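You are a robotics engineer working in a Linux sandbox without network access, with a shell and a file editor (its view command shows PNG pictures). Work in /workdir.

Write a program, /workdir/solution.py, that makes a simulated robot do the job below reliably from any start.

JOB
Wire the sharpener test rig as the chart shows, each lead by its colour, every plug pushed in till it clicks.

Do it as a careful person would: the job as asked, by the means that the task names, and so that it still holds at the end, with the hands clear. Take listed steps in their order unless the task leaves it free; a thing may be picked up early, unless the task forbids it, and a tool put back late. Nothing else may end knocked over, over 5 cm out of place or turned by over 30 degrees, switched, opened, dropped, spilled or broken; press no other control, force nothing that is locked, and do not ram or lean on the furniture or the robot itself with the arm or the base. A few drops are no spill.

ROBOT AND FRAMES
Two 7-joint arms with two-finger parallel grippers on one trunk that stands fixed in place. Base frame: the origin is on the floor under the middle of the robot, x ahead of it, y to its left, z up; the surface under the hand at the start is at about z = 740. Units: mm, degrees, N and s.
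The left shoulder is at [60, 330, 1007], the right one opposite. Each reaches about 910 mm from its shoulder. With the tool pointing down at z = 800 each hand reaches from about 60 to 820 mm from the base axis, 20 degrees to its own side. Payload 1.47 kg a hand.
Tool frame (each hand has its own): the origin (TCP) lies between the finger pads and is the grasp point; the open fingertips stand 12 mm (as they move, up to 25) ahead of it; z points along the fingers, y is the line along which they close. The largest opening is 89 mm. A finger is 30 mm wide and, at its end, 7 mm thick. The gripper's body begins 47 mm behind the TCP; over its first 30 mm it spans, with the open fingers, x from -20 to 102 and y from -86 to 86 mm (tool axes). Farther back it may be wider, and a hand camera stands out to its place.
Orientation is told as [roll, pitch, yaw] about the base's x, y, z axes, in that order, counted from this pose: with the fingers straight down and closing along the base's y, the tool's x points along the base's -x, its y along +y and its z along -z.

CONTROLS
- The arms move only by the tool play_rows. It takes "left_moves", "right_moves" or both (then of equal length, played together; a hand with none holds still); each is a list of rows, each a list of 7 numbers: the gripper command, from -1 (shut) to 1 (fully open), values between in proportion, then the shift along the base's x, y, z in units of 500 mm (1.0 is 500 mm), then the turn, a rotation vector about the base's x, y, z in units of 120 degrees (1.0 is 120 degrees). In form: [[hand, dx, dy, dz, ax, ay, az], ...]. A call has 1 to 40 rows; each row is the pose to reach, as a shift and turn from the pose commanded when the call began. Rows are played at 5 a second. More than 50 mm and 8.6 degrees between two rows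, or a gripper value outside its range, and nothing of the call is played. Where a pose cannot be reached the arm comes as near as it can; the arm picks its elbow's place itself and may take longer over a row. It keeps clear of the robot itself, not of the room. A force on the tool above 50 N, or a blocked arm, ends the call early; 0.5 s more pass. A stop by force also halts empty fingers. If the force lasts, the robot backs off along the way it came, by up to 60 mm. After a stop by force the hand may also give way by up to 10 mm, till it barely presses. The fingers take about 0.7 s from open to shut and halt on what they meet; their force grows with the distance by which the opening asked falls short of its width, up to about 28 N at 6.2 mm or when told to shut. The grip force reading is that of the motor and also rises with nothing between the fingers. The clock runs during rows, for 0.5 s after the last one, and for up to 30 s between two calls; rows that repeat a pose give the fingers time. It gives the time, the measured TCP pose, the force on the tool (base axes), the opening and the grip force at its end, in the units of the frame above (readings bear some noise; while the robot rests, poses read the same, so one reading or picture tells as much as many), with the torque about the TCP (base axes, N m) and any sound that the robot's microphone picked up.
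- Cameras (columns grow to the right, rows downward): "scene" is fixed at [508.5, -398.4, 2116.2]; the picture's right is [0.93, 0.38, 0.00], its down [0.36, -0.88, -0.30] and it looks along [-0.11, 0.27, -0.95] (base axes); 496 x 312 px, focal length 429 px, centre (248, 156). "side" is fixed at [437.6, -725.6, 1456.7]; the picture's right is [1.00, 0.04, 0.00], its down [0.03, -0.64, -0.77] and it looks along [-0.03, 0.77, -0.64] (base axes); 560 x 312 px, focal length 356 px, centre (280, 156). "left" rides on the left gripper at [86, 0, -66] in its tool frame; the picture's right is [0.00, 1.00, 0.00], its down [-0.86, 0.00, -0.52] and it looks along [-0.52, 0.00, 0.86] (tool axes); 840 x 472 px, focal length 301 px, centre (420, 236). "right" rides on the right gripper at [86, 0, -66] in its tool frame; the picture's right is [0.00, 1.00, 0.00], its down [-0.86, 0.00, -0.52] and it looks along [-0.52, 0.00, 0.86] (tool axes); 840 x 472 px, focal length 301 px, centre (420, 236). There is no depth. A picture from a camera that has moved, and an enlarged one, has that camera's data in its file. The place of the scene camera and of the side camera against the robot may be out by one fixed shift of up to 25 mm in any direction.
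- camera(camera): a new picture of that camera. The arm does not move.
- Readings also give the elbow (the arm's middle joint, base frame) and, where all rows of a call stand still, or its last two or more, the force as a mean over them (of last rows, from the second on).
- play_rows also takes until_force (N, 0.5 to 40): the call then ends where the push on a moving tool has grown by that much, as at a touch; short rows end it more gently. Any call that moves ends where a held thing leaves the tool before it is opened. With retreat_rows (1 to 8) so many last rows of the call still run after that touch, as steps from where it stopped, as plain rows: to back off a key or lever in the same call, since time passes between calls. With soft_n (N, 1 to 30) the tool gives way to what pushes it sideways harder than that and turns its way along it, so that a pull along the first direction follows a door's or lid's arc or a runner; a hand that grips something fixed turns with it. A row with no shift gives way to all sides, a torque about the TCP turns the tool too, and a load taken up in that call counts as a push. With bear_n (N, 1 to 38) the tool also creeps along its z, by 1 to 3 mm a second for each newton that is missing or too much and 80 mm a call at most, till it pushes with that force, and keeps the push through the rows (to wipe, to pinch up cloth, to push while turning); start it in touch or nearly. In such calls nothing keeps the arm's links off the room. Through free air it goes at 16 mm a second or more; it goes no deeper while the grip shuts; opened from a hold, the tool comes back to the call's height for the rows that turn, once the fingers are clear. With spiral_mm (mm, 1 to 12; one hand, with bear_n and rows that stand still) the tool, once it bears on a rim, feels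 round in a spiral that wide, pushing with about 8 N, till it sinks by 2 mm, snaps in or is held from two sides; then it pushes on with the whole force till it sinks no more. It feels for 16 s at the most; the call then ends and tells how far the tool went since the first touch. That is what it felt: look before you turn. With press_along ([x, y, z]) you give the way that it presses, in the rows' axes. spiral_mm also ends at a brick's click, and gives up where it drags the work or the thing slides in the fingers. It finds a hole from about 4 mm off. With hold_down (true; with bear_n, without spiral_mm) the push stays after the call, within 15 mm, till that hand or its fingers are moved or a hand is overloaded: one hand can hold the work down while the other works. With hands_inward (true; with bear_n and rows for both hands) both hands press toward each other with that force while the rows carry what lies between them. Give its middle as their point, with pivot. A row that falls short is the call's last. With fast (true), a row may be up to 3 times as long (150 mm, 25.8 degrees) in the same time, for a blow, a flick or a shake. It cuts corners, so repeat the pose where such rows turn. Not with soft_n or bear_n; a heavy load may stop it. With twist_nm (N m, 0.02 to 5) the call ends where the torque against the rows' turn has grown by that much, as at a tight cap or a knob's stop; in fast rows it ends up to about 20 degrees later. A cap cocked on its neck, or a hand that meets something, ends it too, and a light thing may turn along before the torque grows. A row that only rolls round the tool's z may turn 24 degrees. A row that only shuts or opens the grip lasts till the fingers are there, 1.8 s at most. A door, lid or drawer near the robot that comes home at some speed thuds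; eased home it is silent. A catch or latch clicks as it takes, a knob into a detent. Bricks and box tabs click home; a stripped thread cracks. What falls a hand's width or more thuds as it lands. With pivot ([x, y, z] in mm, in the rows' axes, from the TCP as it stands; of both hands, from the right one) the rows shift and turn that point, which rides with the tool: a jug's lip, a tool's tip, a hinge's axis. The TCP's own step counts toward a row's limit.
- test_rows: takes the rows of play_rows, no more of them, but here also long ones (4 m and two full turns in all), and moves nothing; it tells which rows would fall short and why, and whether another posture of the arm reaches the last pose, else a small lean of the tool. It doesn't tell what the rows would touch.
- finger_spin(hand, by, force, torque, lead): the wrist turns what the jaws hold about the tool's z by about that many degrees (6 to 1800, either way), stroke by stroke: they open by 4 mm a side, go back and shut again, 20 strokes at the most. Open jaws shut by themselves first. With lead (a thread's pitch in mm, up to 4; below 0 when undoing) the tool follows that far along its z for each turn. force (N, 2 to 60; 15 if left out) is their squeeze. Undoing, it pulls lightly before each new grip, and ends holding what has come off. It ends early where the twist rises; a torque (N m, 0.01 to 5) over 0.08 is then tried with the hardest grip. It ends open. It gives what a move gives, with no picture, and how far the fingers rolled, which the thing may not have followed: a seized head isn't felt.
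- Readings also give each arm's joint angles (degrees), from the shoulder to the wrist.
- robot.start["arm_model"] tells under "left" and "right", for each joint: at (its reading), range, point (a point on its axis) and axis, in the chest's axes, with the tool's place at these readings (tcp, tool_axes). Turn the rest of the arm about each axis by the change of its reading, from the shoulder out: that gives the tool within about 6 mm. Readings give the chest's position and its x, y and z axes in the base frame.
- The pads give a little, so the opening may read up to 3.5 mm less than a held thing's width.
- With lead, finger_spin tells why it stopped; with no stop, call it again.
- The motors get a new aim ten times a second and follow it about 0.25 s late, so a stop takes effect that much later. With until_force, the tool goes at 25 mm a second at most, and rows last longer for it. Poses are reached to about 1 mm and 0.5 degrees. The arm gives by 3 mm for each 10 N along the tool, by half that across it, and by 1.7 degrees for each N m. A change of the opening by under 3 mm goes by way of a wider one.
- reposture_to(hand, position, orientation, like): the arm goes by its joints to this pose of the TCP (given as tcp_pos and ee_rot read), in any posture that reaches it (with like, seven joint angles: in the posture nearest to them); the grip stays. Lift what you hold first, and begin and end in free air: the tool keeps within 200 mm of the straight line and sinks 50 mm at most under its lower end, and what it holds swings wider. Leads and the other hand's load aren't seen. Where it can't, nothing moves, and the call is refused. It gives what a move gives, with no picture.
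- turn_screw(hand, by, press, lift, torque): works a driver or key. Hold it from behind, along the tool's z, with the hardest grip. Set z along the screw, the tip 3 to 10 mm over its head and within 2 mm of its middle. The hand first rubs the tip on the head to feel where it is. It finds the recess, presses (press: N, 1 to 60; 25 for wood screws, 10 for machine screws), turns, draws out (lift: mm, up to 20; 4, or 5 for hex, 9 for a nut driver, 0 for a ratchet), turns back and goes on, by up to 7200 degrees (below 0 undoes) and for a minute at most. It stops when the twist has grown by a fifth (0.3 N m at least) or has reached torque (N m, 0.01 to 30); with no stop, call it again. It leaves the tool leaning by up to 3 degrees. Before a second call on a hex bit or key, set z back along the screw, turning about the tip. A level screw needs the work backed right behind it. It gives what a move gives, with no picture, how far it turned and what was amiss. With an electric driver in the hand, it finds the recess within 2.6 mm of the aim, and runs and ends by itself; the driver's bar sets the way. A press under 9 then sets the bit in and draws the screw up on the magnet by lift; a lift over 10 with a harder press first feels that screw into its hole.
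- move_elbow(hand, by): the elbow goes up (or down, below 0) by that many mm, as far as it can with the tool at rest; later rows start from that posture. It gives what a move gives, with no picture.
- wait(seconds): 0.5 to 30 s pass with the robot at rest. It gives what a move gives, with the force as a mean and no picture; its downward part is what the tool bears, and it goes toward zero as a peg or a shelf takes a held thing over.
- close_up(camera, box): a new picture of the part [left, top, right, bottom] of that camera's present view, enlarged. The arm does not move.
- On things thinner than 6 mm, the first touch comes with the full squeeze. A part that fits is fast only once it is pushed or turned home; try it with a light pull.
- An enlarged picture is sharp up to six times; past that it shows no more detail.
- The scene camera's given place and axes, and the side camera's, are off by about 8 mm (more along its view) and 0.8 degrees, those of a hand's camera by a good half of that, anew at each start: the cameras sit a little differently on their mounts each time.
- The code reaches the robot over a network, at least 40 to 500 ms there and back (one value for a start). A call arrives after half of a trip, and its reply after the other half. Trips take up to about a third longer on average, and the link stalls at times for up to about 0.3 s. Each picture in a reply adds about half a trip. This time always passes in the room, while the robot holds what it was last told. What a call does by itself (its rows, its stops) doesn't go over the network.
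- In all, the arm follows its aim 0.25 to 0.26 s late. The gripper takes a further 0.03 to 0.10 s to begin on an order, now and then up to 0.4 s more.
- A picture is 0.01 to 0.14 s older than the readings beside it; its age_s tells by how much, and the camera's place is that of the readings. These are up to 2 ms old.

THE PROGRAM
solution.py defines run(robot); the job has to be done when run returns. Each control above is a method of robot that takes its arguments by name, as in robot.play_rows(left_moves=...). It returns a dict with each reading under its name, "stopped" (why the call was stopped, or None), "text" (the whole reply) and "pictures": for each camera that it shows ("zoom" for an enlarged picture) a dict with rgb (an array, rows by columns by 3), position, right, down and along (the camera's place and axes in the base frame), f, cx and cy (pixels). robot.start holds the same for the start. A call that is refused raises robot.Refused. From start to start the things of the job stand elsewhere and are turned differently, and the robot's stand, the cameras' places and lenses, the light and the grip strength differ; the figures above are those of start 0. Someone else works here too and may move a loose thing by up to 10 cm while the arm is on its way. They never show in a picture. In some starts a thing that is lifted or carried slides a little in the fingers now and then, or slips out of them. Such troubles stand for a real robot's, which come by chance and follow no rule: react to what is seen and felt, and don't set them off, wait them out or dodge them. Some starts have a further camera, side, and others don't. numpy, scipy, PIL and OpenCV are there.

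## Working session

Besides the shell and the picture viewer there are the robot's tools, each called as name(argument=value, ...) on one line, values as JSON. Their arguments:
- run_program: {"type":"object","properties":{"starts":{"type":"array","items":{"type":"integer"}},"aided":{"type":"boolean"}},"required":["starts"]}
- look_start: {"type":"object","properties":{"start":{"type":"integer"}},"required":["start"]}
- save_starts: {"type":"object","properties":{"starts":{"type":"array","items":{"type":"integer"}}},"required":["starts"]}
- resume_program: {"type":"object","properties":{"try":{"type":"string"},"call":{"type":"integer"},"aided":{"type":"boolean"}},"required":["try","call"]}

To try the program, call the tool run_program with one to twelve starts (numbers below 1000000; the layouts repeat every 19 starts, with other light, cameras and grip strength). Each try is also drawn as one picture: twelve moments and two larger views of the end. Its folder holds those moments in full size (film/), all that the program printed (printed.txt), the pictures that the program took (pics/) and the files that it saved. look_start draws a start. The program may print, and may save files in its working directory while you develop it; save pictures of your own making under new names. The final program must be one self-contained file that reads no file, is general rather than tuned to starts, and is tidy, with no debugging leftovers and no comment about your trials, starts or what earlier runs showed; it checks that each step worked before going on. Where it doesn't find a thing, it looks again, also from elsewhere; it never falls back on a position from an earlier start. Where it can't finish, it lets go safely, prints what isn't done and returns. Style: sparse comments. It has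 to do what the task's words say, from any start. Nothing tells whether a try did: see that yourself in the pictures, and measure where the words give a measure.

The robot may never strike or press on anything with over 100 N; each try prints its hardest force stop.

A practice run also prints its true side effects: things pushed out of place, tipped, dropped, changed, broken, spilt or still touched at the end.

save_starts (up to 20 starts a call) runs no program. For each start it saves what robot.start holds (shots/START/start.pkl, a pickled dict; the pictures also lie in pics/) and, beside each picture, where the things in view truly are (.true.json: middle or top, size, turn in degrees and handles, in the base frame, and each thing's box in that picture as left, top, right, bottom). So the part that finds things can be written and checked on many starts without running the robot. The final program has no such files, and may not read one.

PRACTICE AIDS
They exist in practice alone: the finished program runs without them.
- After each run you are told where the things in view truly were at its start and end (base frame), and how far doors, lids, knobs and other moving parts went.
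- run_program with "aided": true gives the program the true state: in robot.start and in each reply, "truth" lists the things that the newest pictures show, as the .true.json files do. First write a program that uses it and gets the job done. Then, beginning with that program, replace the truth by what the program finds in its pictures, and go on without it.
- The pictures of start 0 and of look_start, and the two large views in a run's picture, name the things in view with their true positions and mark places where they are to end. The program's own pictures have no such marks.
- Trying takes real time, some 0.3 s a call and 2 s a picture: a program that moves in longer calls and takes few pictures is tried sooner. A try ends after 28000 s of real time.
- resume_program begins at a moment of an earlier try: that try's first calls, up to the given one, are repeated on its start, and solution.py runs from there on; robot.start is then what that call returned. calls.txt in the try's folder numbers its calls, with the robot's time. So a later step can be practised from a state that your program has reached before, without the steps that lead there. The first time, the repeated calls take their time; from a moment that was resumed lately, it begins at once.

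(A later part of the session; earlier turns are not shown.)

run_program(starts=[19,20,21,22,23,24,25,26,27,28,29,30])

```text
start 19: the program ran to its end; ended at 406 s after 205 calls; force stops 0; side effects: none; picture: runs/013_start19/film.png
truly, at the start (base frame, mm): red lead middle [366.0, -48.0, 743.0]; red plug middle [464.0, 25.0, 747.0], turned -80.0 degrees; red plug middle [484.0, -83.0, 747.0], turned -80.0 degrees; yellow lead middle [331.0, 145.0, 743.0]; yellow plug middle [386.0, 254.0, 747.0], turned -54.0 degrees; yellow plug middle [451.0, 165.0, 747.0], turned -54.0 degrees; green lead middle [311.0, -200.0, 744.0]; green plug middle [435.0, -206.0, 747.0], turned -115.0 degrees; green plug middle [380.0, -299.0, 747.0], turned -120.0 degrees; blue lead middle [317.0, -124.0, 746.0]; blue plug middle [399.0, -34.0, 747.0], turned -68.0 degrees; blue plug middle [439.0, -136.0, 747.0], turned -70.0 degrees
truly, at the end (base frame, mm): red lead middle [435.0, 177.0, 765.0]; red plug middle [520.0, 290.0, 785.0], turned -91.0 degrees; red plug middle [520.0, 130.0, 785.0], turned -90.0 degrees; yellow lead middle [437.0, 101.0, 766.0]; yellow plug middle [520.0, 190.0, 785.0], turned -90.0 degrees; yellow plug middle [520.0, -30.0, 785.0], turned -91.0 degrees; green lead middle [394.0, -224.0, 754.0]; green plug middle [398.0, -333.0, 748.0], turned 27.0 degrees; green plug middle [366.0, -307.0, 747.0], turned -39.0 degrees; blue lead middle [420.0, -220.0, 762.0]; blue plug middle [520.0, -135.0, 785.0], turned -90.0 degrees; blue plug middle [520.0, -310.0, 785.0], turned -90.0 degrees
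48.2] y56 p0.3>] [0.98]
     found green [] []
     found red [<[431.4 194.9 748.4] y55 p-1.3>] [0.97]
     found green [] []
--- 304s #157 home [1, 2, 4, 5, 7] out {1: -0.7, 2: -1.0, 4: -0.1, 5: 0.2, 7: 0.3} 4 views
       Move(801 left s0 <[431.4 194.9 748.4] y55 p-1.3> LAY b-33 grip [450.1 222.1 766.8   0.   55.5] end [436.9 243.7 766.8   0.   -0.1])
       Move(878 right s0 <[431.4 194.9 748.4] y55 p-1.3> LAY b-33 grip [450.1 222.1 766.8   0.   55.5] end [436.9 243.7 766.8   0.   -0.1])
       Move(1160 left s0 <[431.4 194.9 748.4] y55 p-1.3> )
       Move(1288 right s0 <[431.4 194.9 748.4] y55 p-1.3> )
315s #160 approach [Move(801 left s0 <[431.4 194.9 748.4] y55 p-1.3> LAY b-33 grip [450.1 222.1 766.8   0.   55.5] end [436.9 243.7 766.8   0.   -0.1])] -> True | at [ 450.2  221.5 1000.    -0.1   55.7] w 19.6 F [-0.4 -0.4  0. ]
317s #162 aim  -> True | at [450.6 224.8 847.7   0.3  55.3] w 19.6 F [ 0.1  0.3 -0.6]
322s #165 take_hold  -> True | at [450.1 222.3 767.5  -0.1  55.8] w 6.2 F [-0.2  0.2 -0.7]
329s #166 carry  -> True | at [437.3 242.2 780.2   0.1  -0.2] w 6.2 F [ 0.2 -0.3  0.1]
     found red [<[417.6 280.8 747.2] y48 p1.2>] [0.96]
     found green [] []
--- 340s #173 home [1, 2, 4, 5, 7] out {1: -1.1, 2: -1.3, 4: -0.3, 5: -0.1, 7: -0.5} 2 views
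       Move(44 left s0 <[417.6 280.8 747.2] y48 p1.2> )
       Move(195 right s0 <[417.6 280.8 747.2] y48 p1.2> )
344s #175 approach [Move(44 left s0 <[417.6 280.8 747.2] y48 p1.2> )] -> True | at [ 410.5  273.4 1000.2   13.9   48.5] w 20.0 F [0.3 0.4 0.7]
346s #177 aim  -> True | at [410.9 273.3 848.5  14.   48.5] w 20.0 F [ 0.7 -0.5  0.5]
351s #180 take_hold  -> True | at [409.4 271.6 770.4  14.   48.5] w 13.5 F [-0.1 -0.3  0.5]
358s #181 carry  -> True | at [457.  288.2 807.6  14.   -0.4] w 13.5 F [ 0.1 -0.2  0.4]
358s #182 held_plug  -> <[468.3 288.2 785.7] y-0 p0.0> | at [457.  288.2 807.6  14.   -0.4] w 13.5 F [ 0.1 -0.2  0.4]
362s #183 enter  -> [498.7 289.9 807.8  14.   -0.1] | at [479.1 290.2 807.9  14.    0.1] w 13.5 F [-1.3 -1.7  1.7]
        #184 play_rows {'heard': 'snap'}
365s #185 push_home  -> True | at [500.8 290.2 808.   13.6   0.1] w 13.5 F [-3.6 -2.2 -0.9]
     found green [] []
     found green [] []
     found green [] []
     found green [] []
--- 406s #205 home [0, 1, 2, 4, 5, 7] out {0: -0.8, 1: -0.8, 2: -1.1, 4: -0.1, 5: 0.4, 7: 0.5} 8 views
Not done: no plug that is still loose can be seen and reached. Sockets without a plug clicked home, counted from the left: 4, 7
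real 791

start 20: the program ran to its end; ended at 651 s after 312 calls; force stops 1, the hardest at 75 N; side effects: none; picture: runs/013_start20/film.png
truly, at the start (base frame, mm): red lead middle [463.0, -68.0, 743.0]; red plug middle [541.0, -25.0, 747.0], turned -68.0 degrees; red plug middle [581.0, -127.0, 747.0], turned -68.0 degrees; yellow lead middle [383.0, 103.0, 743.0]; yellow plug middle [478.0, 179.0, 747.0], turned -78.0 degrees; yellow plug middle [501.0, 72.0, 747.0], turned -78.0 degrees; green lead middle [352.0, -282.0, 743.0]; green plug middle [474.0, -282.0, 747.0], turned -117.0 degrees; green plug middle [425.0, -380.0, 747.0], turned -117.0 degrees; blue lead middle [332.0, -153.0, 743.0]; blue plug middle [429.0, -80.0, 747.0], turned -80.0 degrees; blue plug middle [449.0, -188.0, 747.0], turned -80.0 degrees
truly, at the end (base frame, mm): red lead middle [440.0, 140.0, 756.0]; red plug middle [497.0, 130.0, 747.0], turned -102.0 degrees; red plug middle [570.0, 80.0, 785.0], turned -90.0 degrees; yellow lead middle [481.0, 46.0, 769.0]; yellow plug middle [569.0, 140.0, 785.0], turned -90.0 degrees; yellow plug middle [570.0, -80.0, 785.0], turned -90.0 degrees; green lead middle [476.0, -134.0, 774.0]; green plug middle [570.0, -20.0, 785.0], turned -90.0 degrees; green plug middle [570.0, -245.0, 785.0], turned -90.0 degrees; blue lead middle [470.0, -257.0, 772.0]; blue plug middle [570.0, -185.0, 785.0], turned -90.0 degrees; blue plug middle [570.0, -360.0, 785.0], turned -90.0 degrees
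 0.1] w 19.6 F [ 0.3 -0.6 -0.1]
506s #239 aim  -> True | at [ 547.5 -185.2  886.7   14.4    0.6] w 19.6 F [-0.9  0.1  0.1]
512s #242 take_hold  -> True | at [ 550.4 -185.9  805.9   14.     0.5] w 13.8 F [-0.9  1.   0.2]
        #244 play_rows {'stopped': 'stopped in row 2 (right hand): the force on the tool changed by as much as was asked; the commanded pose now l'}
518s #246 push_home  -> False | at [ 554.8 -185.4  803.9   13.2    0.5] w 13.8 F [-1.7  3.5  0.4]
     found red [] []
     found red [] []
--- 539s #257 home [1, 2, 3, 4, 6, 7] out {1: 0.6, 2: -0.0, 3: 0.9, 4: 1.0, 5: 1.5, 6: 1.3, 7: 1.5} 4 views
       Move(642 right s5 <[ 558.4 -186.   784.6] y1 p1.8> )
       Move(691 left s5 <[ 558.4 -186.   784.6] y1 p1.8> )
550s #260 approach [Move(642 right s5 <[ 558.4 -186.   784.6] y1 p1.8> )] -> True | at [ 547.9 -186.1  999.9   13.9    0.5] w 19.6 F [ 0.   0.7 -0.3]
552s #262 aim  -> True | at [ 547.7 -186.3  888.2   13.9    0.4] w 19.6 F [-0.4  0.4 -0.6]
557s #265 take_hold  -> True | at [ 547.8 -185.6  806.2   14.4    0.9] w 13.5 F [-1.1  0.6  0.2]
        #267 play_rows {'stopped': 'stopped in row 2 (right hand): the force on the tool changed by as much as was asked; the commanded pose now l'}
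562s #269 push_home  -> False | at [ 554.3 -185.7  803.6   13.5    0.9] w 13.8 F [-0.2  3.2 -0.9]
     found red [] []
     found red [] []
--- 583s #280 home [1, 2, 3, 4, 6, 7] out {1: 0.7, 2: -0.0, 3: 1.1, 4: 1.1, 5: 1.3, 6: 1.3, 7: 1.5} 4 views
       Move(943 right s5 <[ 558.6 -185.8  784.8] y1 p1.6> )
       Move(991 left s5 <[ 558.6 -185.8  784.8] y1 p1.6> )
593s #283 approach [Move(943 right s5 <[ 558.6 -185.8  784.8] y1 p1.6> )] -> True | at [ 547.6 -186.1 1000.    14.     0.5] w 19.7 F [ 0.4  0.6 -0.5]
595s #285 aim  -> True | at [ 548.1 -184.1  886.8   14.     1. ] w 19.7 F [0.  0.3 0.9]
601s #288 take_hold  -> True | at [ 550.2 -185.8  807.    13.7    0.5] w 13.6 F [-1.1  1.4 -0.7]
        #291 play_rows {'stopped': 'stopped in row 2 (right hand): the force on the tool changed by as much as was asked; the commanded pose now l'}
606s #292 push_home  -> True | at [ 555.1 -185.3  804.9   11.9    0.5] w 13.7 F [-1.4 -0.3  2. ]
     found red [] []
     found red [] []
     found red [] []
     found red [] []
--- 650s #312 home [1, 2, 3, 4, 5, 6, 7] out {1: 0.8, 2: 0.1, 3: 1.1, 4: 1.1, 5: 1.6, 6: 1.4, 7: 1.5} 8 views
Not done: no plug that is still loose can be seen and reached. Sockets without a plug clicked home, counted from the left: 1
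real 1118

start 21: the program ran to its end; ended at 347 s after 177 calls; force stops 0; side effects: none; picture: runs/013_start21/film.png
truly, at the start (base frame, mm): red lead middle [331.0, 50.0, 743.0]; red plug middle [429.0, 123.0, 747.0], turned -80.0 degrees; red plug middle [448.0, 15.0, 747.0], turned -80.0 degrees; yellow lead middle [324.0, 241.0, 743.0]; yellow plug middle [412.0, 325.0, 747.0], turned -73.0 degrees; yellow plug middle [444.0, 220.0, 747.0], turned -73.0 degrees; green lead middle [360.0, -286.0, 743.0]; green plug middle [473.0, -240.0, 747.0], turned -95.0 degrees; green plug middle [464.0, -350.0, 747.0], turned -95.0 degrees; blue lead middle [361.0, -138.0, 743.0]; blue plug middle [465.0, -74.0, 747.0], turned -85.0 degrees; blue plug middle [474.0, -183.0, 747.0], turned -85.0 degrees
truly, at the end (base frame, mm): red lead middle [418.0, 205.0, 764.0]; red plug middle [520.0, 290.0, 785.0], turned -90.0 degrees; red plug middle [520.0, 130.0, 785.0], turned -90.0 degrees; yellow lead middle [427.0, 86.0, 766.0]; yellow plug middle [520.0, 190.0, 785.0], turned -90.0 degrees; yellow plug middle [520.0, -30.0, 785.0], turned -90.0 degrees; green lead middle [431.0, -87.0, 763.0]; green plug middle [520.0, 30.0, 785.0], turned -90.0 degrees; green plug middle [520.0, -195.0, 785.0], turned -90.0 degrees; blue lead middle [420.0, -221.0, 762.0]; blue plug middle [520.0, -135.0, 785.0], turned -90.0 degrees; blue plug middle [520.0, -310.0, 785.0], turned -90.0 degrees
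.3, 3: 1.2, 5: 0.8, 6: 0.8, 7: 1.0} 2 views
       Move(186 left s4 <[434.1 216.8 748.1] y17 p0.8> )
       Move(191 right s4 <[434.1 216.8 748.1] y17 p0.8> )
       Move(494 left s1 <[434.1 216.8 748.1] y17 p0.8> )
       Move(496 left s4 <[402.1 323.1 746.2] y18 p0.0> )
266s #140 approach [Move(186 left s4 <[434.1 216.8 748.1] y17 p0.8> )] -> True | at [ 423.7  212.9 1000.5   14.    17.1] w 19.3 F [ 0.2  0.3 -0.1]
268s #142 aim  -> True | at [423.  214.  847.8  13.9  17.1] w 19.3 F [ 0.6 -0.3  0.2]
273s #145 take_hold  -> True | at [424.8 213.  768.7  13.9  17.2] w 13.9 F [ 0.1  0.9 -0.2]
290s #146 carry  -> True | at [456.5 -30.3 803.2  14.1   0.2] w 13.9 F [ 0.8  0.4 -0.3]
290s #147 held_plug  -> <[466.6 -30.3 781.4] y0 p0.1> | at [456.5 -30.3 803.2  14.1   0.2] w 13.9 F [ 0.8  0.4 -0.3]
294s #148 enter  -> [499.4 -30.5 806.1  14.    0.1] | at [480.  -31.  807.8  14.    0.5] w 13.9 F [-3.4  3.1  1.1]
        #149 play_rows {'heard': 'snap'}
297s #150 push_home  -> True | at [500.8 -30.7 805.4  13.4   0.2] w 13.9 F [-5.1  3.  -3.3]
     found yellow [<[427.  244.3 747.7] y62 p2.0>] [0.98]
--- 305s #156 home [0, 2, 3, 4, 5, 6, 7] out {0: 1.1, 2: 0.3, 3: 1.6, 4: 1.4, 5: 1.3, 6: 1.0, 7: 1.6} 2 views
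       Move(6 left s1 <[427.  244.3 747.7] y62 p2.0> )
       Move(162 right s1 <[427.  244.3 747.7] y62 p2.0> )
309s #158 approach [Move(6 left s1 <[427.  244.3 747.7] y62 p2.0> )] -> True | at [422.1 234.7 999.6  13.8  61.4] w 19.7 F [ 0.   1.  -0.3]
311s #160 aim  -> True | at [421.2 236.6 846.9  14.2  61.4] w 19.7 F [-0.1 -0.4  0.3]
316s #163 take_hold  -> True | at [424.3 233.8 769.8  13.8  61.6] w 14.1 F [ 0.4 -0.1 -0.2]
326s #164 carry  -> True | at [454.3 191.  804.3  14.    0.4] w 14.1 F [ 0.5 -0.1  0.2]
326s #165 held_plug  -> <[462.2 191.  782.4] y0 p-0.2> | at [454.3 191.  804.3  14.    0.4] w 14.1 F [ 0.5 -0.1  0.2]
        #166 play_rows {'stopped': 'stopped in row 10 (left hand): the force on the tool changed by as much as was asked; the commanded pose now l'}
330s #168 held_plug  -> <[468.3 189.4 784.4] y0 p0.4> | at [459.8 189.5 806.2  14.4  -0. ] w 14.1 F [ 1.   0.1 -1. ]
334s #169 enter  -> [500.4 189.2 805.1  15.    0.1] | at [478.9 189.1 804.6  14.8   0.1] w 14.1 F [-4.7  0.7  0.2]
        #170 play_rows {'heard': 'snap'}
337s #171 push_home  -> True | at [502.  189.5 803.4  14.7   0.2] w 14.1 F [-6.1  4.3  2.7]
--- 346s #177 home [0, 1, 2, 3, 4, 5, 6, 7] out {0: 0.9, 1: 0.5, 2: 0.3, 3: 1.3, 4: 1.2, 5: 1.1, 6: 1.0, 7: 1.7} 2 views
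real 659

start 22: the program ran to its end; ended at 623 s after 317 calls; force stops 10, the hardest at 80 N; side effects: none; picture: runs/013_start22/film.png
truly, at the start (base frame, mm): red lead middle [365.0, 209.0, 743.0]; red plug middle [473.0, 266.0, 747.0], turned -89.0 degrees; red plug middle [475.0, 156.0, 747.0], turned -89.0 degrees; yellow lead middle [391.0, 375.0, 743.0]; yellow plug middle [484.0, 454.0, 747.0], turned -76.0 degrees; yellow plug middle [510.0, 347.0, 747.0], turned -76.0 degrees; green lead middle [383.0, -146.0, 743.0]; green plug middle [474.0, -65.0, 747.0], turned -75.0 degrees; green plug middle [503.0, -171.0, 747.0], turned -75.0 degrees; blue lead middle [407.0, 67.0, 743.0]; blue plug middle [517.0, 121.0, 747.0], turned -91.0 degrees; blue plug middle [515.0, 11.0, 747.0], turned -91.0 degrees
truly, at the end (base frame, mm): red lead middle [469.0, 360.0, 763.0]; red plug middle [570.0, 440.0, 785.0], turned -90.0 degrees; red plug middle [570.0, 280.0, 785.0], turned -90.0 degrees; yellow lead middle [477.0, 230.0, 767.0]; yellow plug middle [570.0, 340.0, 785.0], turned -90.0 degrees; yellow plug middle [570.0, 120.0, 785.0], turned -90.0 degrees; green lead middle [478.0, 70.0, 773.0]; green plug middle [570.0, 180.0, 785.0], turned -90.0 degrees; green plug middle [570.0, -45.0, 785.0], turned -90.0 degrees; blue lead middle [479.0, -47.0, 775.0]; blue plug middle [570.0, 15.0, 785.0], turned -90.0 degrees; blue plug middle [569.0, -160.0, 785.0], turned -90.0 degrees
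'}
534s #272 push_home  -> True | at [547.7 180.1 805.8  12.6  -0.1] w 13.7 F [-5.3  1.5  1.7]
     found red [<[514.6 287.3 746.5] y-47 p-0.8>] [0.81]
     found red [<[514.9 286.5 747.2] y-49 p1.3>] [0.82]
--- 553s #283 home [1, 2, 3, 4, 5, 6, 7] out {1: -0.8, 2: -0.8, 3: 0.1, 4: 0.4, 5: 0.5, 6: 0.7, 7: 1.1} 4 views
       Move(844 left s0 <[514.9 286.5 747.2] y-49 p1.3> LAY b75 grip [460.  336.9 765.5   0.  146.4] end [392.5 393.2 765.5   0.  180.1])
       Move(859 left s0 <[514.9 286.5 747.2] y-49 p1.3> LAY b85 grip [451.1 341.5 765.5   0.  152.4] end [392.5 393.2 765.5   0.  180.1])
       Move(865 left s0 <[514.9 286.5 747.2] y-49 p1.3> LAY b65 grip [468.3 331.3 765.5   0.  128.4] end [392.5 393.2 765.5   0.  162.1])
       Move(874 left s0 <[514.9 286.5 747.2] y-49 p1.3> LAY b95 grip [441.8 345.2 765.5   0.  158.4] end [392.5 393.2 765.5   0.  180.1])
563s #286 approach [Move(844 left s0 <[514.9 286.5 747.2] y-49 p1.3> LAY b75 grip [460.  336.9 765.5   0.  146.4] end [392.5 393.2 765.5   0.  180.1])] -> True | at [ 459.8  337.1 1000.5   -0.1  146.4] w 19.6 F [ 0.2  1.1 -0.1]
565s #288 aim  -> True | at [459.  337.2 845.    0.1 146.4] w 19.6 F [ 0.3  0.5 -0.2]
570s #291 take_hold  -> True | at [461.5 338.8 766.3  -0.  146.4] w 3.2 F [-0.3  0.   0.9]
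579s #292 carry  -> True | at [ 392.6  393.   780.1   -0.1 -179.9] w 3.2 F [-0.6 -0.9  0.3]
     found red [<[468.7 397.1 746.8] y8 p-0.5>] [0.99]
--- 590s #299 home [1, 2, 3, 4, 5, 6, 7] out {1: -0.7, 2: -0.7, 3: 0.1, 4: 0.3, 5: 0.4, 6: 0.5, 7: 1.2} 2 views
       Move(98 left s0 <[468.7 397.1 746.8] y8 p-0.5> )
594s #301 approach [Move(98 left s0 <[468.7 397.1 746.8] y8 p-0.5> )] -> True | at [ 458.2  395.7 1000.    13.8    8.4] w 19.9 F [-0.3  0.  -0.3]
596s #303 aim  -> True | at [457.5 396.  848.2  14.    8.5] w 19.9 F [0.2 0.6 0.5]
600s #306 take_hold  -> True | at [458.2 396.2 769.   14.1   7.2] w 14.2 F [ 0.3  0.  -1. ]
608s #307 carry  -> True | at [504.6 439.1 805.7  14.    0.2] w 14.2 F [ 0.5  0.5 -0.3]
608s #308 held_plug  -> <[515.2 439.1 783.8] y0 p0.0> | at [504.6 439.1 805.7  14.    0.2] w 14.2 F [ 0.5  0.5 -0.3]
612s #309 enter  -> [547.9 439.3 806.4  14.    0.1] | at [529.1 439.6 807.4  13.8   0.3] w 13.7 F [-2.8  1.9  1.4]
        #310 play_rows {'heard': 'snap'}
615s #311 push_home  -> True | at [548.5 439.7 805.8  13.6   0.1] w 13.7 F [-0.1  0.3 -3. ]
--- 623s #317 home [0, 1, 2, 3, 4, 5, 6, 7] out {0: -0.5, 1: -0.8, 2: -0.8, 3: 0.1, 4: 0.4, 5: 0.6, 6: 0.6, 7: 1.3} 2 views
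real 1139

start 23: the program ran to its end; ended at 660 s after 333 calls; force stops 2, the hardest at 53 N; side effects: none; picture: runs/013_start23/film.png
truly, at the start (base frame, mm): red lead middle [406.0, -129.0, 743.0]; red plug middle [501.0, -54.0, 747.0], turned -80.0 degrees; red plug middle [526.0, -161.0, 747.0], turned -78.0 degrees; yellow lead middle [301.0, 19.0, 743.0]; yellow plug middle [382.0, 111.0, 747.0], turned -68.0 degrees; yellow plug middle [423.0, 9.0, 747.0], turned -68.0 degrees; green lead middle [281.0, -208.0, 742.0]; green plug middle [384.0, -139.0, 747.0], turned -83.0 degrees; green plug middle [395.0, -248.0, 747.0], turned -83.0 degrees; blue lead middle [376.0, -167.0, 744.0]; blue plug middle [488.0, -117.0, 747.0], turned -91.0 degrees; blue plug middle [481.0, -226.0, 747.0], turned -92.0 degrees
truly, at the end (base frame, mm): red lead middle [472.0, 147.0, 761.0]; red plug middle [570.0, 240.0, 785.0], turned -90.0 degrees; red plug middle [570.0, 80.0, 785.0], turned -90.0 degrees; yellow lead middle [487.0, 6.0, 778.0]; yellow plug middle [570.0, 140.0, 785.0], turned -90.0 degrees; yellow plug middle [570.0, -80.0, 785.0], turned -90.0 degrees; green lead middle [497.0, -122.0, 780.0]; green plug middle [570.0, -245.0, 785.0], turned -88.0 degrees; green plug middle [569.0, -20.0, 785.0], turned -90.0 degrees; blue lead middle [470.0, -268.0, 763.0]; blue plug middle [570.0, -185.0, 785.0], turned -90.0 degrees; blue plug middle [570.0, -360.0, 785.0], turned -90.0 degrees
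180.1])
       Move(812 right s6 <[ 488.  -101.9  754.9] y-76 p-17.3> LAY b55 grip [482.2 -49.1 765.9   0.  -79. ] end [ 398.7 -143.   765.9    0.     0.1])
591s #298 approach [Move(780 right s6 <[ 488.  -101.9  754.9] y-76 p-17.3> LAY b-33 grip [ 495.6 -132.5  765.9    0.   -76. ] end [ 486.7 -142.9  765.9    0.     0.1])] -> True | at [ 495.6 -132.8 1000.2   -0.1  -76.1] w 19.9 F [ 0.5 -0.6 -0.1]
593s #300 aim  -> True | at [ 498.2 -131.9  845.9   -0.   -76. ] w 19.9 F [-0.3  0.1 -0.4]
597s #303 take_hold  -> True | at [ 493.7 -133.5  766.7    0.1  -76.1] w 6.2 F [-0.9 -0.4  0.1]
606s #304 carry  -> True | at [ 486.5 -140.4  779.8   -0.     0.6] w 6.2 F [ 0.2 -0.6 -0.1]
     found green [<[ 455.7 -121.5  747.8] y-53 p-0.8>] [0.98]
--- 617s #311 home [0, 1, 2, 3, 4, 5, 7] out {0: -0.0, 1: -0.7, 2: -0.3, 3: 1.0, 4: 0.5, 5: 0.3, 7: 0.3} 2 views
       Move(31 right s6 <[ 455.7 -121.5  747.8] y-53 p-0.8> )
       Move(237 left s6 <[ 455.7 -121.5  747.8] y-53 p-0.8> )
621s #313 approach [Move(31 right s6 <[ 455.7 -121.5  747.8] y-53 p-0.8> )] -> True | at [ 448.7 -113.  1000.2   13.9  -52.9] w 20.0 F [ 0.8 -0.2 -0.6]
623s #315 aim  -> True | at [ 450.  -115.2  848.4   13.9  -52.5] w 20.0 F [0.  0.  0.5]
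627s #318 take_hold  -> True | at [ 449.5 -112.8  769.6   13.9  -52. ] w 13.5 F [0.3 0.  0.1]
638s #319 carry  -> True | at [ 506.2 -244.9  805.5   13.9   -0. ] w 13.5 F [ 0.4  1.  -0.5]
638s #320 held_plug  -> <[ 516.2 -244.7  783.6] y0 p-0.5> | at [ 506.2 -244.9  805.5   13.9   -0. ] w 13.5 F [ 0.4  1.  -0.5]
        #321 play_rows {'stopped': 'stopped in row 10 (right hand): the force on the tool changed by as much as was asked; the commanded pose now '}
642s #323 held_plug  -> <[ 517.5 -246.2  784.1] y0 p0.4> | at [ 506.9 -246.2  805.9   14.5    0.2] w 13.5 F [0.  1.6 0.5]
        #324 play_rows {'stopped': 'stopped in row 9 (right hand): the force on the tool changed by as much as was asked; the commanded pose now l'}
        #325 play_rows {'stopped': 'stopped in row 5 (right hand): it sank and bears again, or is held from two sides; the commanded pose is now t'}
649s #325 enter  -> [ 549.1 -245.7  805.9   15.     0.1] | at [ 537.4 -244.6  807.9   13.7   -0.4] w 13.5 F [-0.5  0.6 -0.5]
        #326 play_rows {'heard': 'snap'}
652s #327 push_home  -> True | at [ 549.7 -244.6  806.3   13.1   -0.4] w 13.5 F [-1.7  0.9 -3.7]
--- 659s #333 home [0, 1, 2, 3, 4, 5, 6, 7] out {0: -0.4, 1: -1.0, 2: -0.6, 3: 0.6, 4: 0.2, 5: 0.1, 6: -0.4, 7: 0.1} 2 views
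real 1330

start 24: the program ran to its end; ended at 525 s after 232 calls; force stops 0; side effects: none; picture: runs/013_start24/film.png
truly, at the start (base frame, mm): red lead middle [400.0, 63.0, 743.0]; red plug middle [505.0, 125.0, 747.0], turned -87.0 degrees; red plug middle [513.0, 15.0, 747.0], turned -87.0 degrees; yellow lead middle [357.0, 148.0, 744.0]; yellow plug middle [477.0, 177.0, 747.0], turned -104.0 degrees; yellow plug middle [448.0, 66.0, 747.0], turned -105.0 degrees; green lead middle [403.0, -129.0, 744.0]; green plug middle [526.0, -112.0, 747.0], turned -110.0 degrees; green plug middle [486.0, -218.0, 747.0], turned -109.0 degrees; blue lead middle [391.0, -121.0, 743.0]; blue plug middle [490.0, -49.0, 747.0], turned -81.0 degrees; blue plug middle [507.0, -157.0, 747.0], turned -81.0 degrees
truly, at the end (base frame, mm): red lead middle [519.0, 208.0, 763.0]; red plug middle [620.0, 290.0, 785.0], turned -90.0 degrees; red plug middle [620.0, 130.0, 785.0], turned -90.0 degrees; yellow lead middle [527.0, 80.0, 769.0]; yellow plug middle [620.0, 190.0, 785.0], turned -90.0 degrees; yellow plug middle [620.0, -30.0, 785.0], turned -90.0 degrees; green lead middle [527.0, -81.0, 773.0]; green plug middle [620.0, 30.0, 785.0], turned -90.0 degrees; green plug middle [620.0, -195.0, 785.0], turned -90.0 degrees; blue lead middle [521.0, -208.0, 770.0]; blue plug middle [620.0, -135.0, 785.0], turned -90.0 degrees; blue plug middle [620.0, -310.0, 785.0], turned -91.0 degrees
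2s #188 push_home  -> True | at [ 601.1 -195.   807.4   13.9   -0.1] w 13.8 F [-2.8 -1.4  0.2]
     found red [<[563.9 154.  747. ] y-33 p-1.3>] [0.79]
     found red [<[563.8 153.4 747.4] y-33 p-0.5>] [0.81]
--- 446s #199 home [1, 2, 3, 4, 5, 6, 7] out {1: -0.2, 2: -0.4, 3: 0.6, 4: 0.7, 5: 0.9, 6: 0.8, 7: 0.6} 4 views
       Move(798 left s0 <[563.8 153.4 747.4] y-33 p-0.5> LAY b65 grip [508.1 186.4 765.9   0.  158.6] end [443.5 243.7 765.9   0.  180. ])
       Move(812 left s0 <[563.8 153.4 747.4] y-33 p-0.5> LAY b75 grip [498.8 190.1 765.9   0.  158.6] end [443.5 243.7 765.9   0.  180. ])
       Move(825 left s0 <[563.8 153.4 747.4] y-33 p-0.5> LAY b55 grip [517.4 182.8 765.9   0.  134.6] end [448.5 243.7 765.9   0.  162. ])
       Move(828 left s0 <[563.8 153.4 747.4] y-33 p-0.5> LAY b85 grip [489.2 192.7 765.9   0.  164.6] end [443.5 243.7 765.9   0.  180. ])
454s #201 approach [Move(798 left s0 <[563.8 153.4 747.4] y-33 p-0.5> LAY b65 grip [508.1 186.4 765.9   0.  158.6] end [443.5 243.7 765.9   0.  180. ])] -> True | at [507.9 187.1 999.7  -0.2 158.7] w 19.5 F [-0.1  0.6 -0.4]
456s #203 aim  -> True | at [509.7 187.4 846.5   0.2 158.5] w 19.5 F [-0.1 -0.2  0.7]
462s #206 take_hold  -> True | at [508.  186.8 766.4  -0.  158.5] w 3.2 F [ 0.5  0.1 -0.1]
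471s #207 carry  -> True | at [ 442.2  243.5  778.8   -0.  -180. ] w 3.2 F [-0.2 -0.5  1. ]
     found red [<[510.  249.2 747.8] y5 p-4.9>] [0.99]
--- 486s #214 home [1, 2, 3, 4, 5, 6, 7] out {1: -0.3, 2: -0.6, 3: 0.6, 4: 0.6, 5: 0.7, 6: 0.5, 7: 0.8} 2 views
       Move(47 left s0 <[510.  249.2 747.8] y5 p-4.9> )
490s #216 approach [Move(47 left s0 <[510.  249.2 747.8] y5 p-4.9> )] -> True | at [ 499.3  248.  1000.1   13.9    4.5] w 20.5 F [1.6 0.  0.2]
492s #218 aim  -> True | at [498.4 249.  851.   13.8   4.6] w 20.5 F [-0.1 -0.3  0.2]
497s #221 take_hold  -> True | at [500.7 247.8 768.3  13.9   4.8] w 14.1 F [-0.6  0.6  0.6]
505s #222 carry  -> True | at [554.8 289.  804.9  14.    0.2] w 14.1 F [-0.9 -0.1  0.1]
505s #223 held_plug  -> <[566.5 289.1 783. ] y0 p-1.4> | at [554.8 289.  804.9  14.    0.2] w 14.1 F [-0.9 -0.1  0.1]
509s #224 enter  -> [597.3 289.5 806.3  15.4   0. ] | at [579.4 289.9 807.3  15.4   0.1] w 14.1 F [-1.4 -1.5 -0.3]
        #225 play_rows {'heard': 'snap'}
512s #226 push_home  -> True | at [601.7 289.9 804.2  15.   -0. ] w 14.1 F [-1.4 -0.4 -6.9]
--- 524s #232 home [0, 1, 2, 3, 4, 5, 6, 7] out {0: 0.5, 1: -0.3, 2: -0.7, 3: 0.4, 4: 0.4, 5: 0.5, 6: 0.3, 7: 0.8} 2 views
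real 951

start 25: the program ran to its end; ended at 1559 s after 768 calls; force stops 0; side effects: none; picture: runs/013_start25/film.png
truly, at the start (base frame, mm): red lead middle [420.0, 46.0, 743.0]; red plug middle [540.0, 68.0, 747.0], turned -106.0 degrees; red plug middle [512.0, -27.0, 747.0], turned -98.0 degrees; yellow lead middle [489.0, 182.0, 743.0]; yellow plug middle [583.0, 261.0, 747.0], turned -77.0 degrees; yellow plug middle [608.0, 154.0, 747.0], turned -77.0 degrees; green lead middle [511.0, -100.0, 744.0]; green plug middle [625.0, -52.0, 747.0], turned -93.0 degrees; green plug middle [616.0, -162.0, 747.0], turned -94.0 degrees; blue lead middle [509.0, -46.0, 743.0]; blue plug middle [621.0, 3.0, 747.0], turned -93.0 degrees; blue plug middle [615.0, -107.0, 747.0], turned -93.0 degrees
truly, at the end (base frame, mm): red lead middle [483.0, 232.0, 745.0]; red plug middle [597.0, 219.0, 747.0], turned 103.0 degrees; red plug middle [562.0, 306.0, 747.0], turned 90.0 degrees; yellow lead middle [536.0, 88.0, 756.0]; yellow plug middle [596.0, 201.0, 747.0], turned -82.0 degrees; yellow plug middle [670.0, 20.0, 785.0], turned -90.0 degrees; green lead middle [478.0, -172.0, 744.0]; green plug middle [579.0, -165.0, 747.0], turned -110.0 degrees; green plug middle [562.0, -127.0, 747.0], turned -41.0 degrees; blue lead middle [479.0, -239.0, 746.0]; blue plug middle [579.0, -240.0, 748.0], turned -106.0 degrees; blue plug middle [561.0, -205.0, 747.0], turned -40.0 degrees
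<[584.2 200.1 747.7] y-3 p1.7> )
       Move(1777 left s2 <[590.6 215.8 748.7] y9 p-6.8> )
1477s #734 approach [Move(233 left s0 <[566.1 409.1 745.4] y41 p-0.1> )] -> True | at [ 558.1  401.7 1000.    14.2   40.7] w 19.7 F [ 0.2  0.2 -0.5]
1479s #736 aim  -> True | at [560.6 404.3 846.6  13.8  40.8] w 19.7 F [ 0.  -0.3  0.6]
1483s #739 take_hold  -> True | at [556.4 401.5 769.   13.8  39.9] w 14.4 F [ 0.3 -0.1  0. ]
1491s #740 carry  -> True | at [608.6 345.7 808.3  13.9  -0. ] w 14.4 F [ 0.5 -0.3 -0.6]
1491s #741 held_plug  -> None | at [608.6 345.7 808.3  13.9  -0. ] w 14.4 F [ 0.5 -0.3 -0.6]
1491s #741 enter  -> None | at [608.6 345.7 808.3  13.9  -0. ] w 14.4 F [ 0.5 -0.3 -0.6]
1500s #743 give_up  -> False | at [555.3 402.7 769.4  14.3   0.1] w 14.4 F [ 0.1 -0.7  0.7]
     found red [<[563.6 409.1 744.4] y35 p0.1>, <[592.2 220.4 747.3] y10 p-6.5>] [0.98, 0.97]
     found yellow [<[586.  204.4 746.2] y-3 p2.1>] [0.97]
     found green [] []
     found blue [] []
     found red [<[563.5 409.  744.7] y35 p0.6>, <[592.3 219.9 747.9] y9 p-4.9>] [0.99, 0.97]
     found yellow [<[586.3 204.1 746.4] y-3 p0.4>] [0.98]
     found green [] []
     found blue [] []
--- 1521s #754 home [4] out {4: 0.8} 4 views
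       Move(563 left s0 <[563.5 409.  744.7] y35 p0.6> )
       Move(782 left s0 <[563.5 409.  744.7] y35 p0.6> LAY b35 grip [534.8 389.  765.7   0.  214.8] end [485.1 382.5 765.7   0.  179.9])
       Move(798 left s0 <[563.5 409.  744.7] y35 p0.6> LAY b45 grip [526.6 383.3 765.7   0.  214.8] end [475.1 382.5 765.7   0.  179.9])
       Move(812 left s0 <[563.5 409.  744.7] y35 p0.6> LAY b55 grip [519.  376.8 765.7   0.  220.8] end [465.1 382.6 765.7   0.  179.9])
1533s #757 approach [Move(563 left s0 <[563.5 409.  744.7] y35 p0.6> )] -> True | at [ 554.7  403.5 1000.1   13.9   34.9] w 19.7 F [1.  0.4 0.9]
1534s #759 aim  -> True | at [555.3 403.5 847.2  13.8  34.8] w 19.7 F [ 0.1  0.6 -0.1]
1539s #762 take_hold  -> True | at [555.  402.9 768.5  13.9  35.7] w 13.5 F [0.  0.3 0.5]
1547s #763 carry  -> True | at [607.2 344.  807.7  14.   -0.2] w 13.5 F [ 0.  -1.3 -0.6]
1547s #764 held_plug  -> None | at [607.2 344.  807.7  14.   -0.2] w 13.5 F [ 0.  -1.3 -0.6]
1547s #764 enter  -> None | at [607.2 344.  807.7  14.   -0.2] w 13.5 F [ 0.  -1.3 -0.6]
1556s #766 give_up  -> False | at [545.4 304.9 769.5  13.9  -0.3] w 13.5 F [-0.8 -0.2 -1.1]
Not done: too many attempts failed. Sockets without a plug clicked home, counted from the left: 1, 2, 3, 4, 6, 7, 8
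real 3070

start 26: the program ran to its end; ended at 424 s after 236 calls; force stops 0; side effects: none; picture: runs/013_start26/film.png
truly, at the start (base frame, mm): red lead middle [313.0, 38.0, 744.0]; red plug middle [411.0, 112.0, 747.0], turned -79.0 degrees; red plug middle [430.0, 3.0, 747.0], turned -80.0 degrees; yellow lead middle [359.0, 136.0, 743.0]; yellow plug middle [473.0, 179.0, 747.0], turned -96.0 degrees; yellow plug middle [461.0, 69.0, 747.0], turned -96.0 degrees; green lead middle [308.0, -190.0, 744.0]; green plug middle [406.0, -118.0, 747.0], turned -82.0 degrees; green plug middle [426.0, -225.0, 747.0], turned -80.0 degrees; blue lead middle [334.0, -85.0, 743.0]; blue plug middle [454.0, -65.0, 747.0], turned -108.0 degrees; blue plug middle [421.0, -170.0, 747.0], turned -105.0 degrees
truly, at the end (base frame, mm): red lead middle [422.0, 189.0, 771.0]; red plug middle [520.0, 290.0, 785.0], turned -89.0 degrees; red plug middle [520.0, 130.0, 785.0], turned -90.0 degrees; yellow lead middle [427.0, 79.0, 768.0]; yellow plug middle [520.0, 190.0, 785.0], turned -90.0 degrees; yellow plug middle [520.0, -30.0, 785.0], turned -90.0 degrees; green lead middle [428.0, -83.0, 769.0]; green plug middle [520.0, 30.0, 785.0], turned -90.0 degrees; green plug middle [520.0, -195.0, 785.0], turned -90.0 degrees; blue lead middle [418.0, -222.0, 768.0]; blue plug middle [520.0, -135.0, 785.0], turned -90.0 degrees; blue plug middle [520.0, -310.0, 785.0], turned -90.0 degrees
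 approach [Move(37 left s1 <[397.9  71.2 746.6] y28 p1.2> )] -> True | at [ 388.7   66.4 1000.5   14.1   27.6] w 19.9 F [-0.5  0.3  0.7]
353s #199 aim  -> True | at [386.1  65.6 848.9  14.1  27.6] w 19.9 F [0.4 0.2 0.6]
358s #202 take_hold  -> True | at [389.2  66.2 769.9  14.   27.1] w 13.5 F [ 0.7 -0.2 -0.1]
361s #203 carry  -> True | at [456.5 190.3 806.3  13.9   0.3] w 13.5 F [-0.2  0.6  0.1]
361s #204 held_plug  -> <[464.6 190.4 784.4] y0 p0.1> | at [456.5 190.3 806.3  13.9   0.3] w 13.5 F [-0.2  0.6  0.1]
        #205 play_rows {'stopped': 'stopped in row 12 (left hand): the force on the tool changed by as much as was asked; the commanded pose now l'}
365s #205 enter  -> [501.5 189.5 806.4  13.8   0.1] | at [481.  189.5 805.9  13.7   0.1] w 13.5 F [-0.2 -0.1 -0.1]
        #206 play_rows {'heard': 'snap'}
368s #207 push_home  -> True | at [502.7 189.5 805.1  13.1   0.1] w 13.5 F [-1.6 -0.2 -0.6]
     found green [<[ 436.7 -174.4  747.8] y-32 p-7.6>] [0.94]
     found green [<[ 436.4 -173.3  749.2] y-32 p-7.2>] [0.92]
--- 386s #218 home [0, 1, 2, 4, 5, 6, 7] out {0: 0.3, 1: -0.5, 2: -0.1, 4: 0.8, 5: 0.8, 6: 0.6, 7: 0.9} 4 views
       Move(1024 right s3 <[ 436.4 -173.3  749.2] y-32 p-7.2> )
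       Move(1054 left s3 <[ 436.4 -173.3  749.2] y-32 p-7.2> )
       Move(1687 right s3 <[ 436.4 -173.3  749.2] y-32 p-7.2> LAY b0 grip [ 436.4 -173.3  765.6    0.   -31.5] end [403.7 -68.5 765.6   0.    0.1])
       Move(1725 left s3 <[ 436.4 -173.3  749.2] y-32 p-7.2> LAY b0 grip [ 436.4 -173.3  765.6    0.   -31.5] end [403.7 -68.5 765.6   0.    0.1])
389s #220 approach [Move(1024 right s3 <[ 436.4 -173.3  749.2] y-32 p-7.2> )] -> True | at [ 427.7 -167.  1000.4   14.1  -31.4] w 19.7 F [ 0.2  0.1 -0.2]
391s #222 aim  -> True | at [ 427.6 -168.5  850.1   13.9  -31.8] w 19.7 F [-0.2  0.7  0. ]
396s #225 take_hold  -> True | at [ 428.4 -167.6  772.3   14.1  -31.3] w 14.1 F [ 0.3 -0.1  0.6]
409s #226 carry  -> True | at [455.5  29.1 806.5  13.9   0.3] w 14.1 F [ 0.8  0.6 -0.4]
409s #227 held_plug  -> <[464.6  29.1 784.6] y0 p-9.1> | at [455.5  29.1 806.5  13.9   0.3] w 14.1 F [ 0.8  0.6 -0.4]
412s #228 enter  -> [497.2  29.6 804.7  23.    0.1] | at [476.6  30.5 805.1  22.6  -0.2] w 14.1 F [-5.1 -3.6  0.8]
        #229 play_rows {'heard': 'snap'}
416s #230 push_home  -> True | at [500.8  30.3 803.2  22.2   0.1] w 13.3 F [-5.1 -2.6 -0.5]
--- 423s #236 home [0, 1, 2, 3, 4, 5, 6, 7] out {0: 0.4, 1: -0.2, 2: -0.1, 3: 1.3, 4: 1.3, 5: 1.1, 6: 0.8, 7: 1.0} 2 views
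real 818

start 27: the program ran to its end; ended at 363 s after 205 calls; force stops 0; side effects: none; picture: runs/013_start27/film.png
truly, at the start (base frame, mm): red lead middle [469.0, 136.0, 743.0]; red plug middle [591.0, 153.0, 747.0], turned -109.0 degrees; red plug middle [556.0, 49.0, 747.0], turned -109.0 degrees; yellow lead middle [402.0, 290.0, 743.0]; yellow plug middle [507.0, 353.0, 747.0], turned -86.0 degrees; yellow plug middle [515.0, 243.0, 747.0], turned -86.0 degrees; green lead middle [367.0, -246.0, 743.0]; green plug middle [455.0, -162.0, 747.0], turned -73.0 degrees; green plug middle [487.0, -267.0, 747.0], turned -73.0 degrees; blue lead middle [398.0, -100.0, 743.0]; blue plug middle [470.0, -1.0, 747.0], turned -63.0 degrees; blue plug middle [520.0, -99.0, 747.0], turned -63.0 degrees
truly, at the end (base frame, mm): red lead middle [521.0, 250.0, 761.0]; red plug middle [620.0, 340.0, 785.0], turned -90.0 degrees; red plug middle [620.0, 180.0, 785.0], turned -90.0 degrees; yellow lead middle [526.0, 133.0, 768.0]; yellow plug middle [620.0, 240.0, 785.0], turned -90.0 degrees; yellow plug middle [620.0, 20.0, 785.0], turned -90.0 degrees; green lead middle [527.0, -32.0, 772.0]; green plug middle [620.0, 80.0, 785.0], turned -90.0 degrees; green plug middle [620.0, -145.0, 785.0], turned -90.0 degrees; blue lead middle [519.0, -172.0, 764.0]; blue plug middle [620.0, -85.0, 785.0], turned -90.0 degrees; blue plug middle [620.0, -260.0, 785.0], turned -90.0 degrees
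.5> )
       Move(283 right s3 <[ 443.6 -162.9  746.7] y18 p1.5> )
       Move(552 left s6 <[ 476.4 -268.7  745.4] y17 p0.0> )
       Move(559 left s3 <[ 476.4 -268.7  745.4] y17 p0.0> )
302s #170 approach [Move(154 left s3 <[ 443.6 -162.9  746.7] y18 p1.5> )] -> True | at [ 433.6 -166.3  999.6   14.2   17.9] w 19.9 F [ 0.1 -0.5 -0.7]
304s #172 aim  -> True | at [ 432.7 -163.5  849.3   13.5   17.5] w 19.9 F [-0.6  0.1 -0.4]
308s #175 take_hold  -> True | at [ 435.8 -166.7  768.2   14.1   17.1] w 13.8 F [-0.1 -0.2  0. ]
312s #176 carry  -> True | at [554.3  82.  804.4  14.3   0. ] w 13.8 F [-0.3 -0.4 -0.6]
312s #177 held_plug  -> <[564.2  82.1 782.6] y0 p-1.0> | at [554.3  82.  804.4  14.3   0. ] w 13.8 F [-0.3 -0.4 -0.6]
315s #178 enter  -> [599.6  81.  805.1  15.3   0. ] | at [581.5  79.5 805.4  14.9   0.1] w 13.8 F [-3.5  1.2 -0.7]
        #179 play_rows {'heard': 'snap'}
318s #180 push_home  -> True | at [601.2  79.6 804.1  14.9   0.1] w 13.8 F [-2.6 -1.  -1.1]
     found green [<[ 455.9 -145.3  746.3] y-75 p1.4>] [0.99]
--- 326s #186 home [0, 1, 2, 3, 4, 5, 7] out {0: 0.9, 1: 0.6, 2: 0.2, 3: 1.4, 4: 1.0, 5: 1.3, 7: 1.8} 2 views
       Move(175 right s6 <[ 455.9 -145.3  746.3] y-75 p1.4> )
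       Move(376 left s6 <[ 455.9 -145.3  746.3] y-75 p1.4> )
335s #189 approach [Move(175 right s6 <[ 455.9 -145.3  746.3] y-75 p1.4> )] -> True | at [ 453.3 -135.2  999.9   13.9  -75.1] w 19.6 F [-0.8 -0.1 -0.2]
336s #191 aim  -> True | at [ 452.2 -136.   847.9   14.   -75.2] w 19.6 F [-0.7  0.1 -0.3]
340s #194 take_hold  -> True | at [ 454.6 -136.4  769.    13.9  -75.2] w 13.8 F [ 0.8 -0.4 -0.8]
349s #195 carry  -> True | at [ 556.1 -144.   803.3   14.2    0.4] w 14.1 F [-0.1 -0.5  0.4]
349s #196 held_plug  -> <[ 564.2 -144.1  781.5] y0 p-0.9> | at [ 556.1 -144.   803.3   14.2    0.4] w 14.1 F [-0.1 -0.5  0.4]
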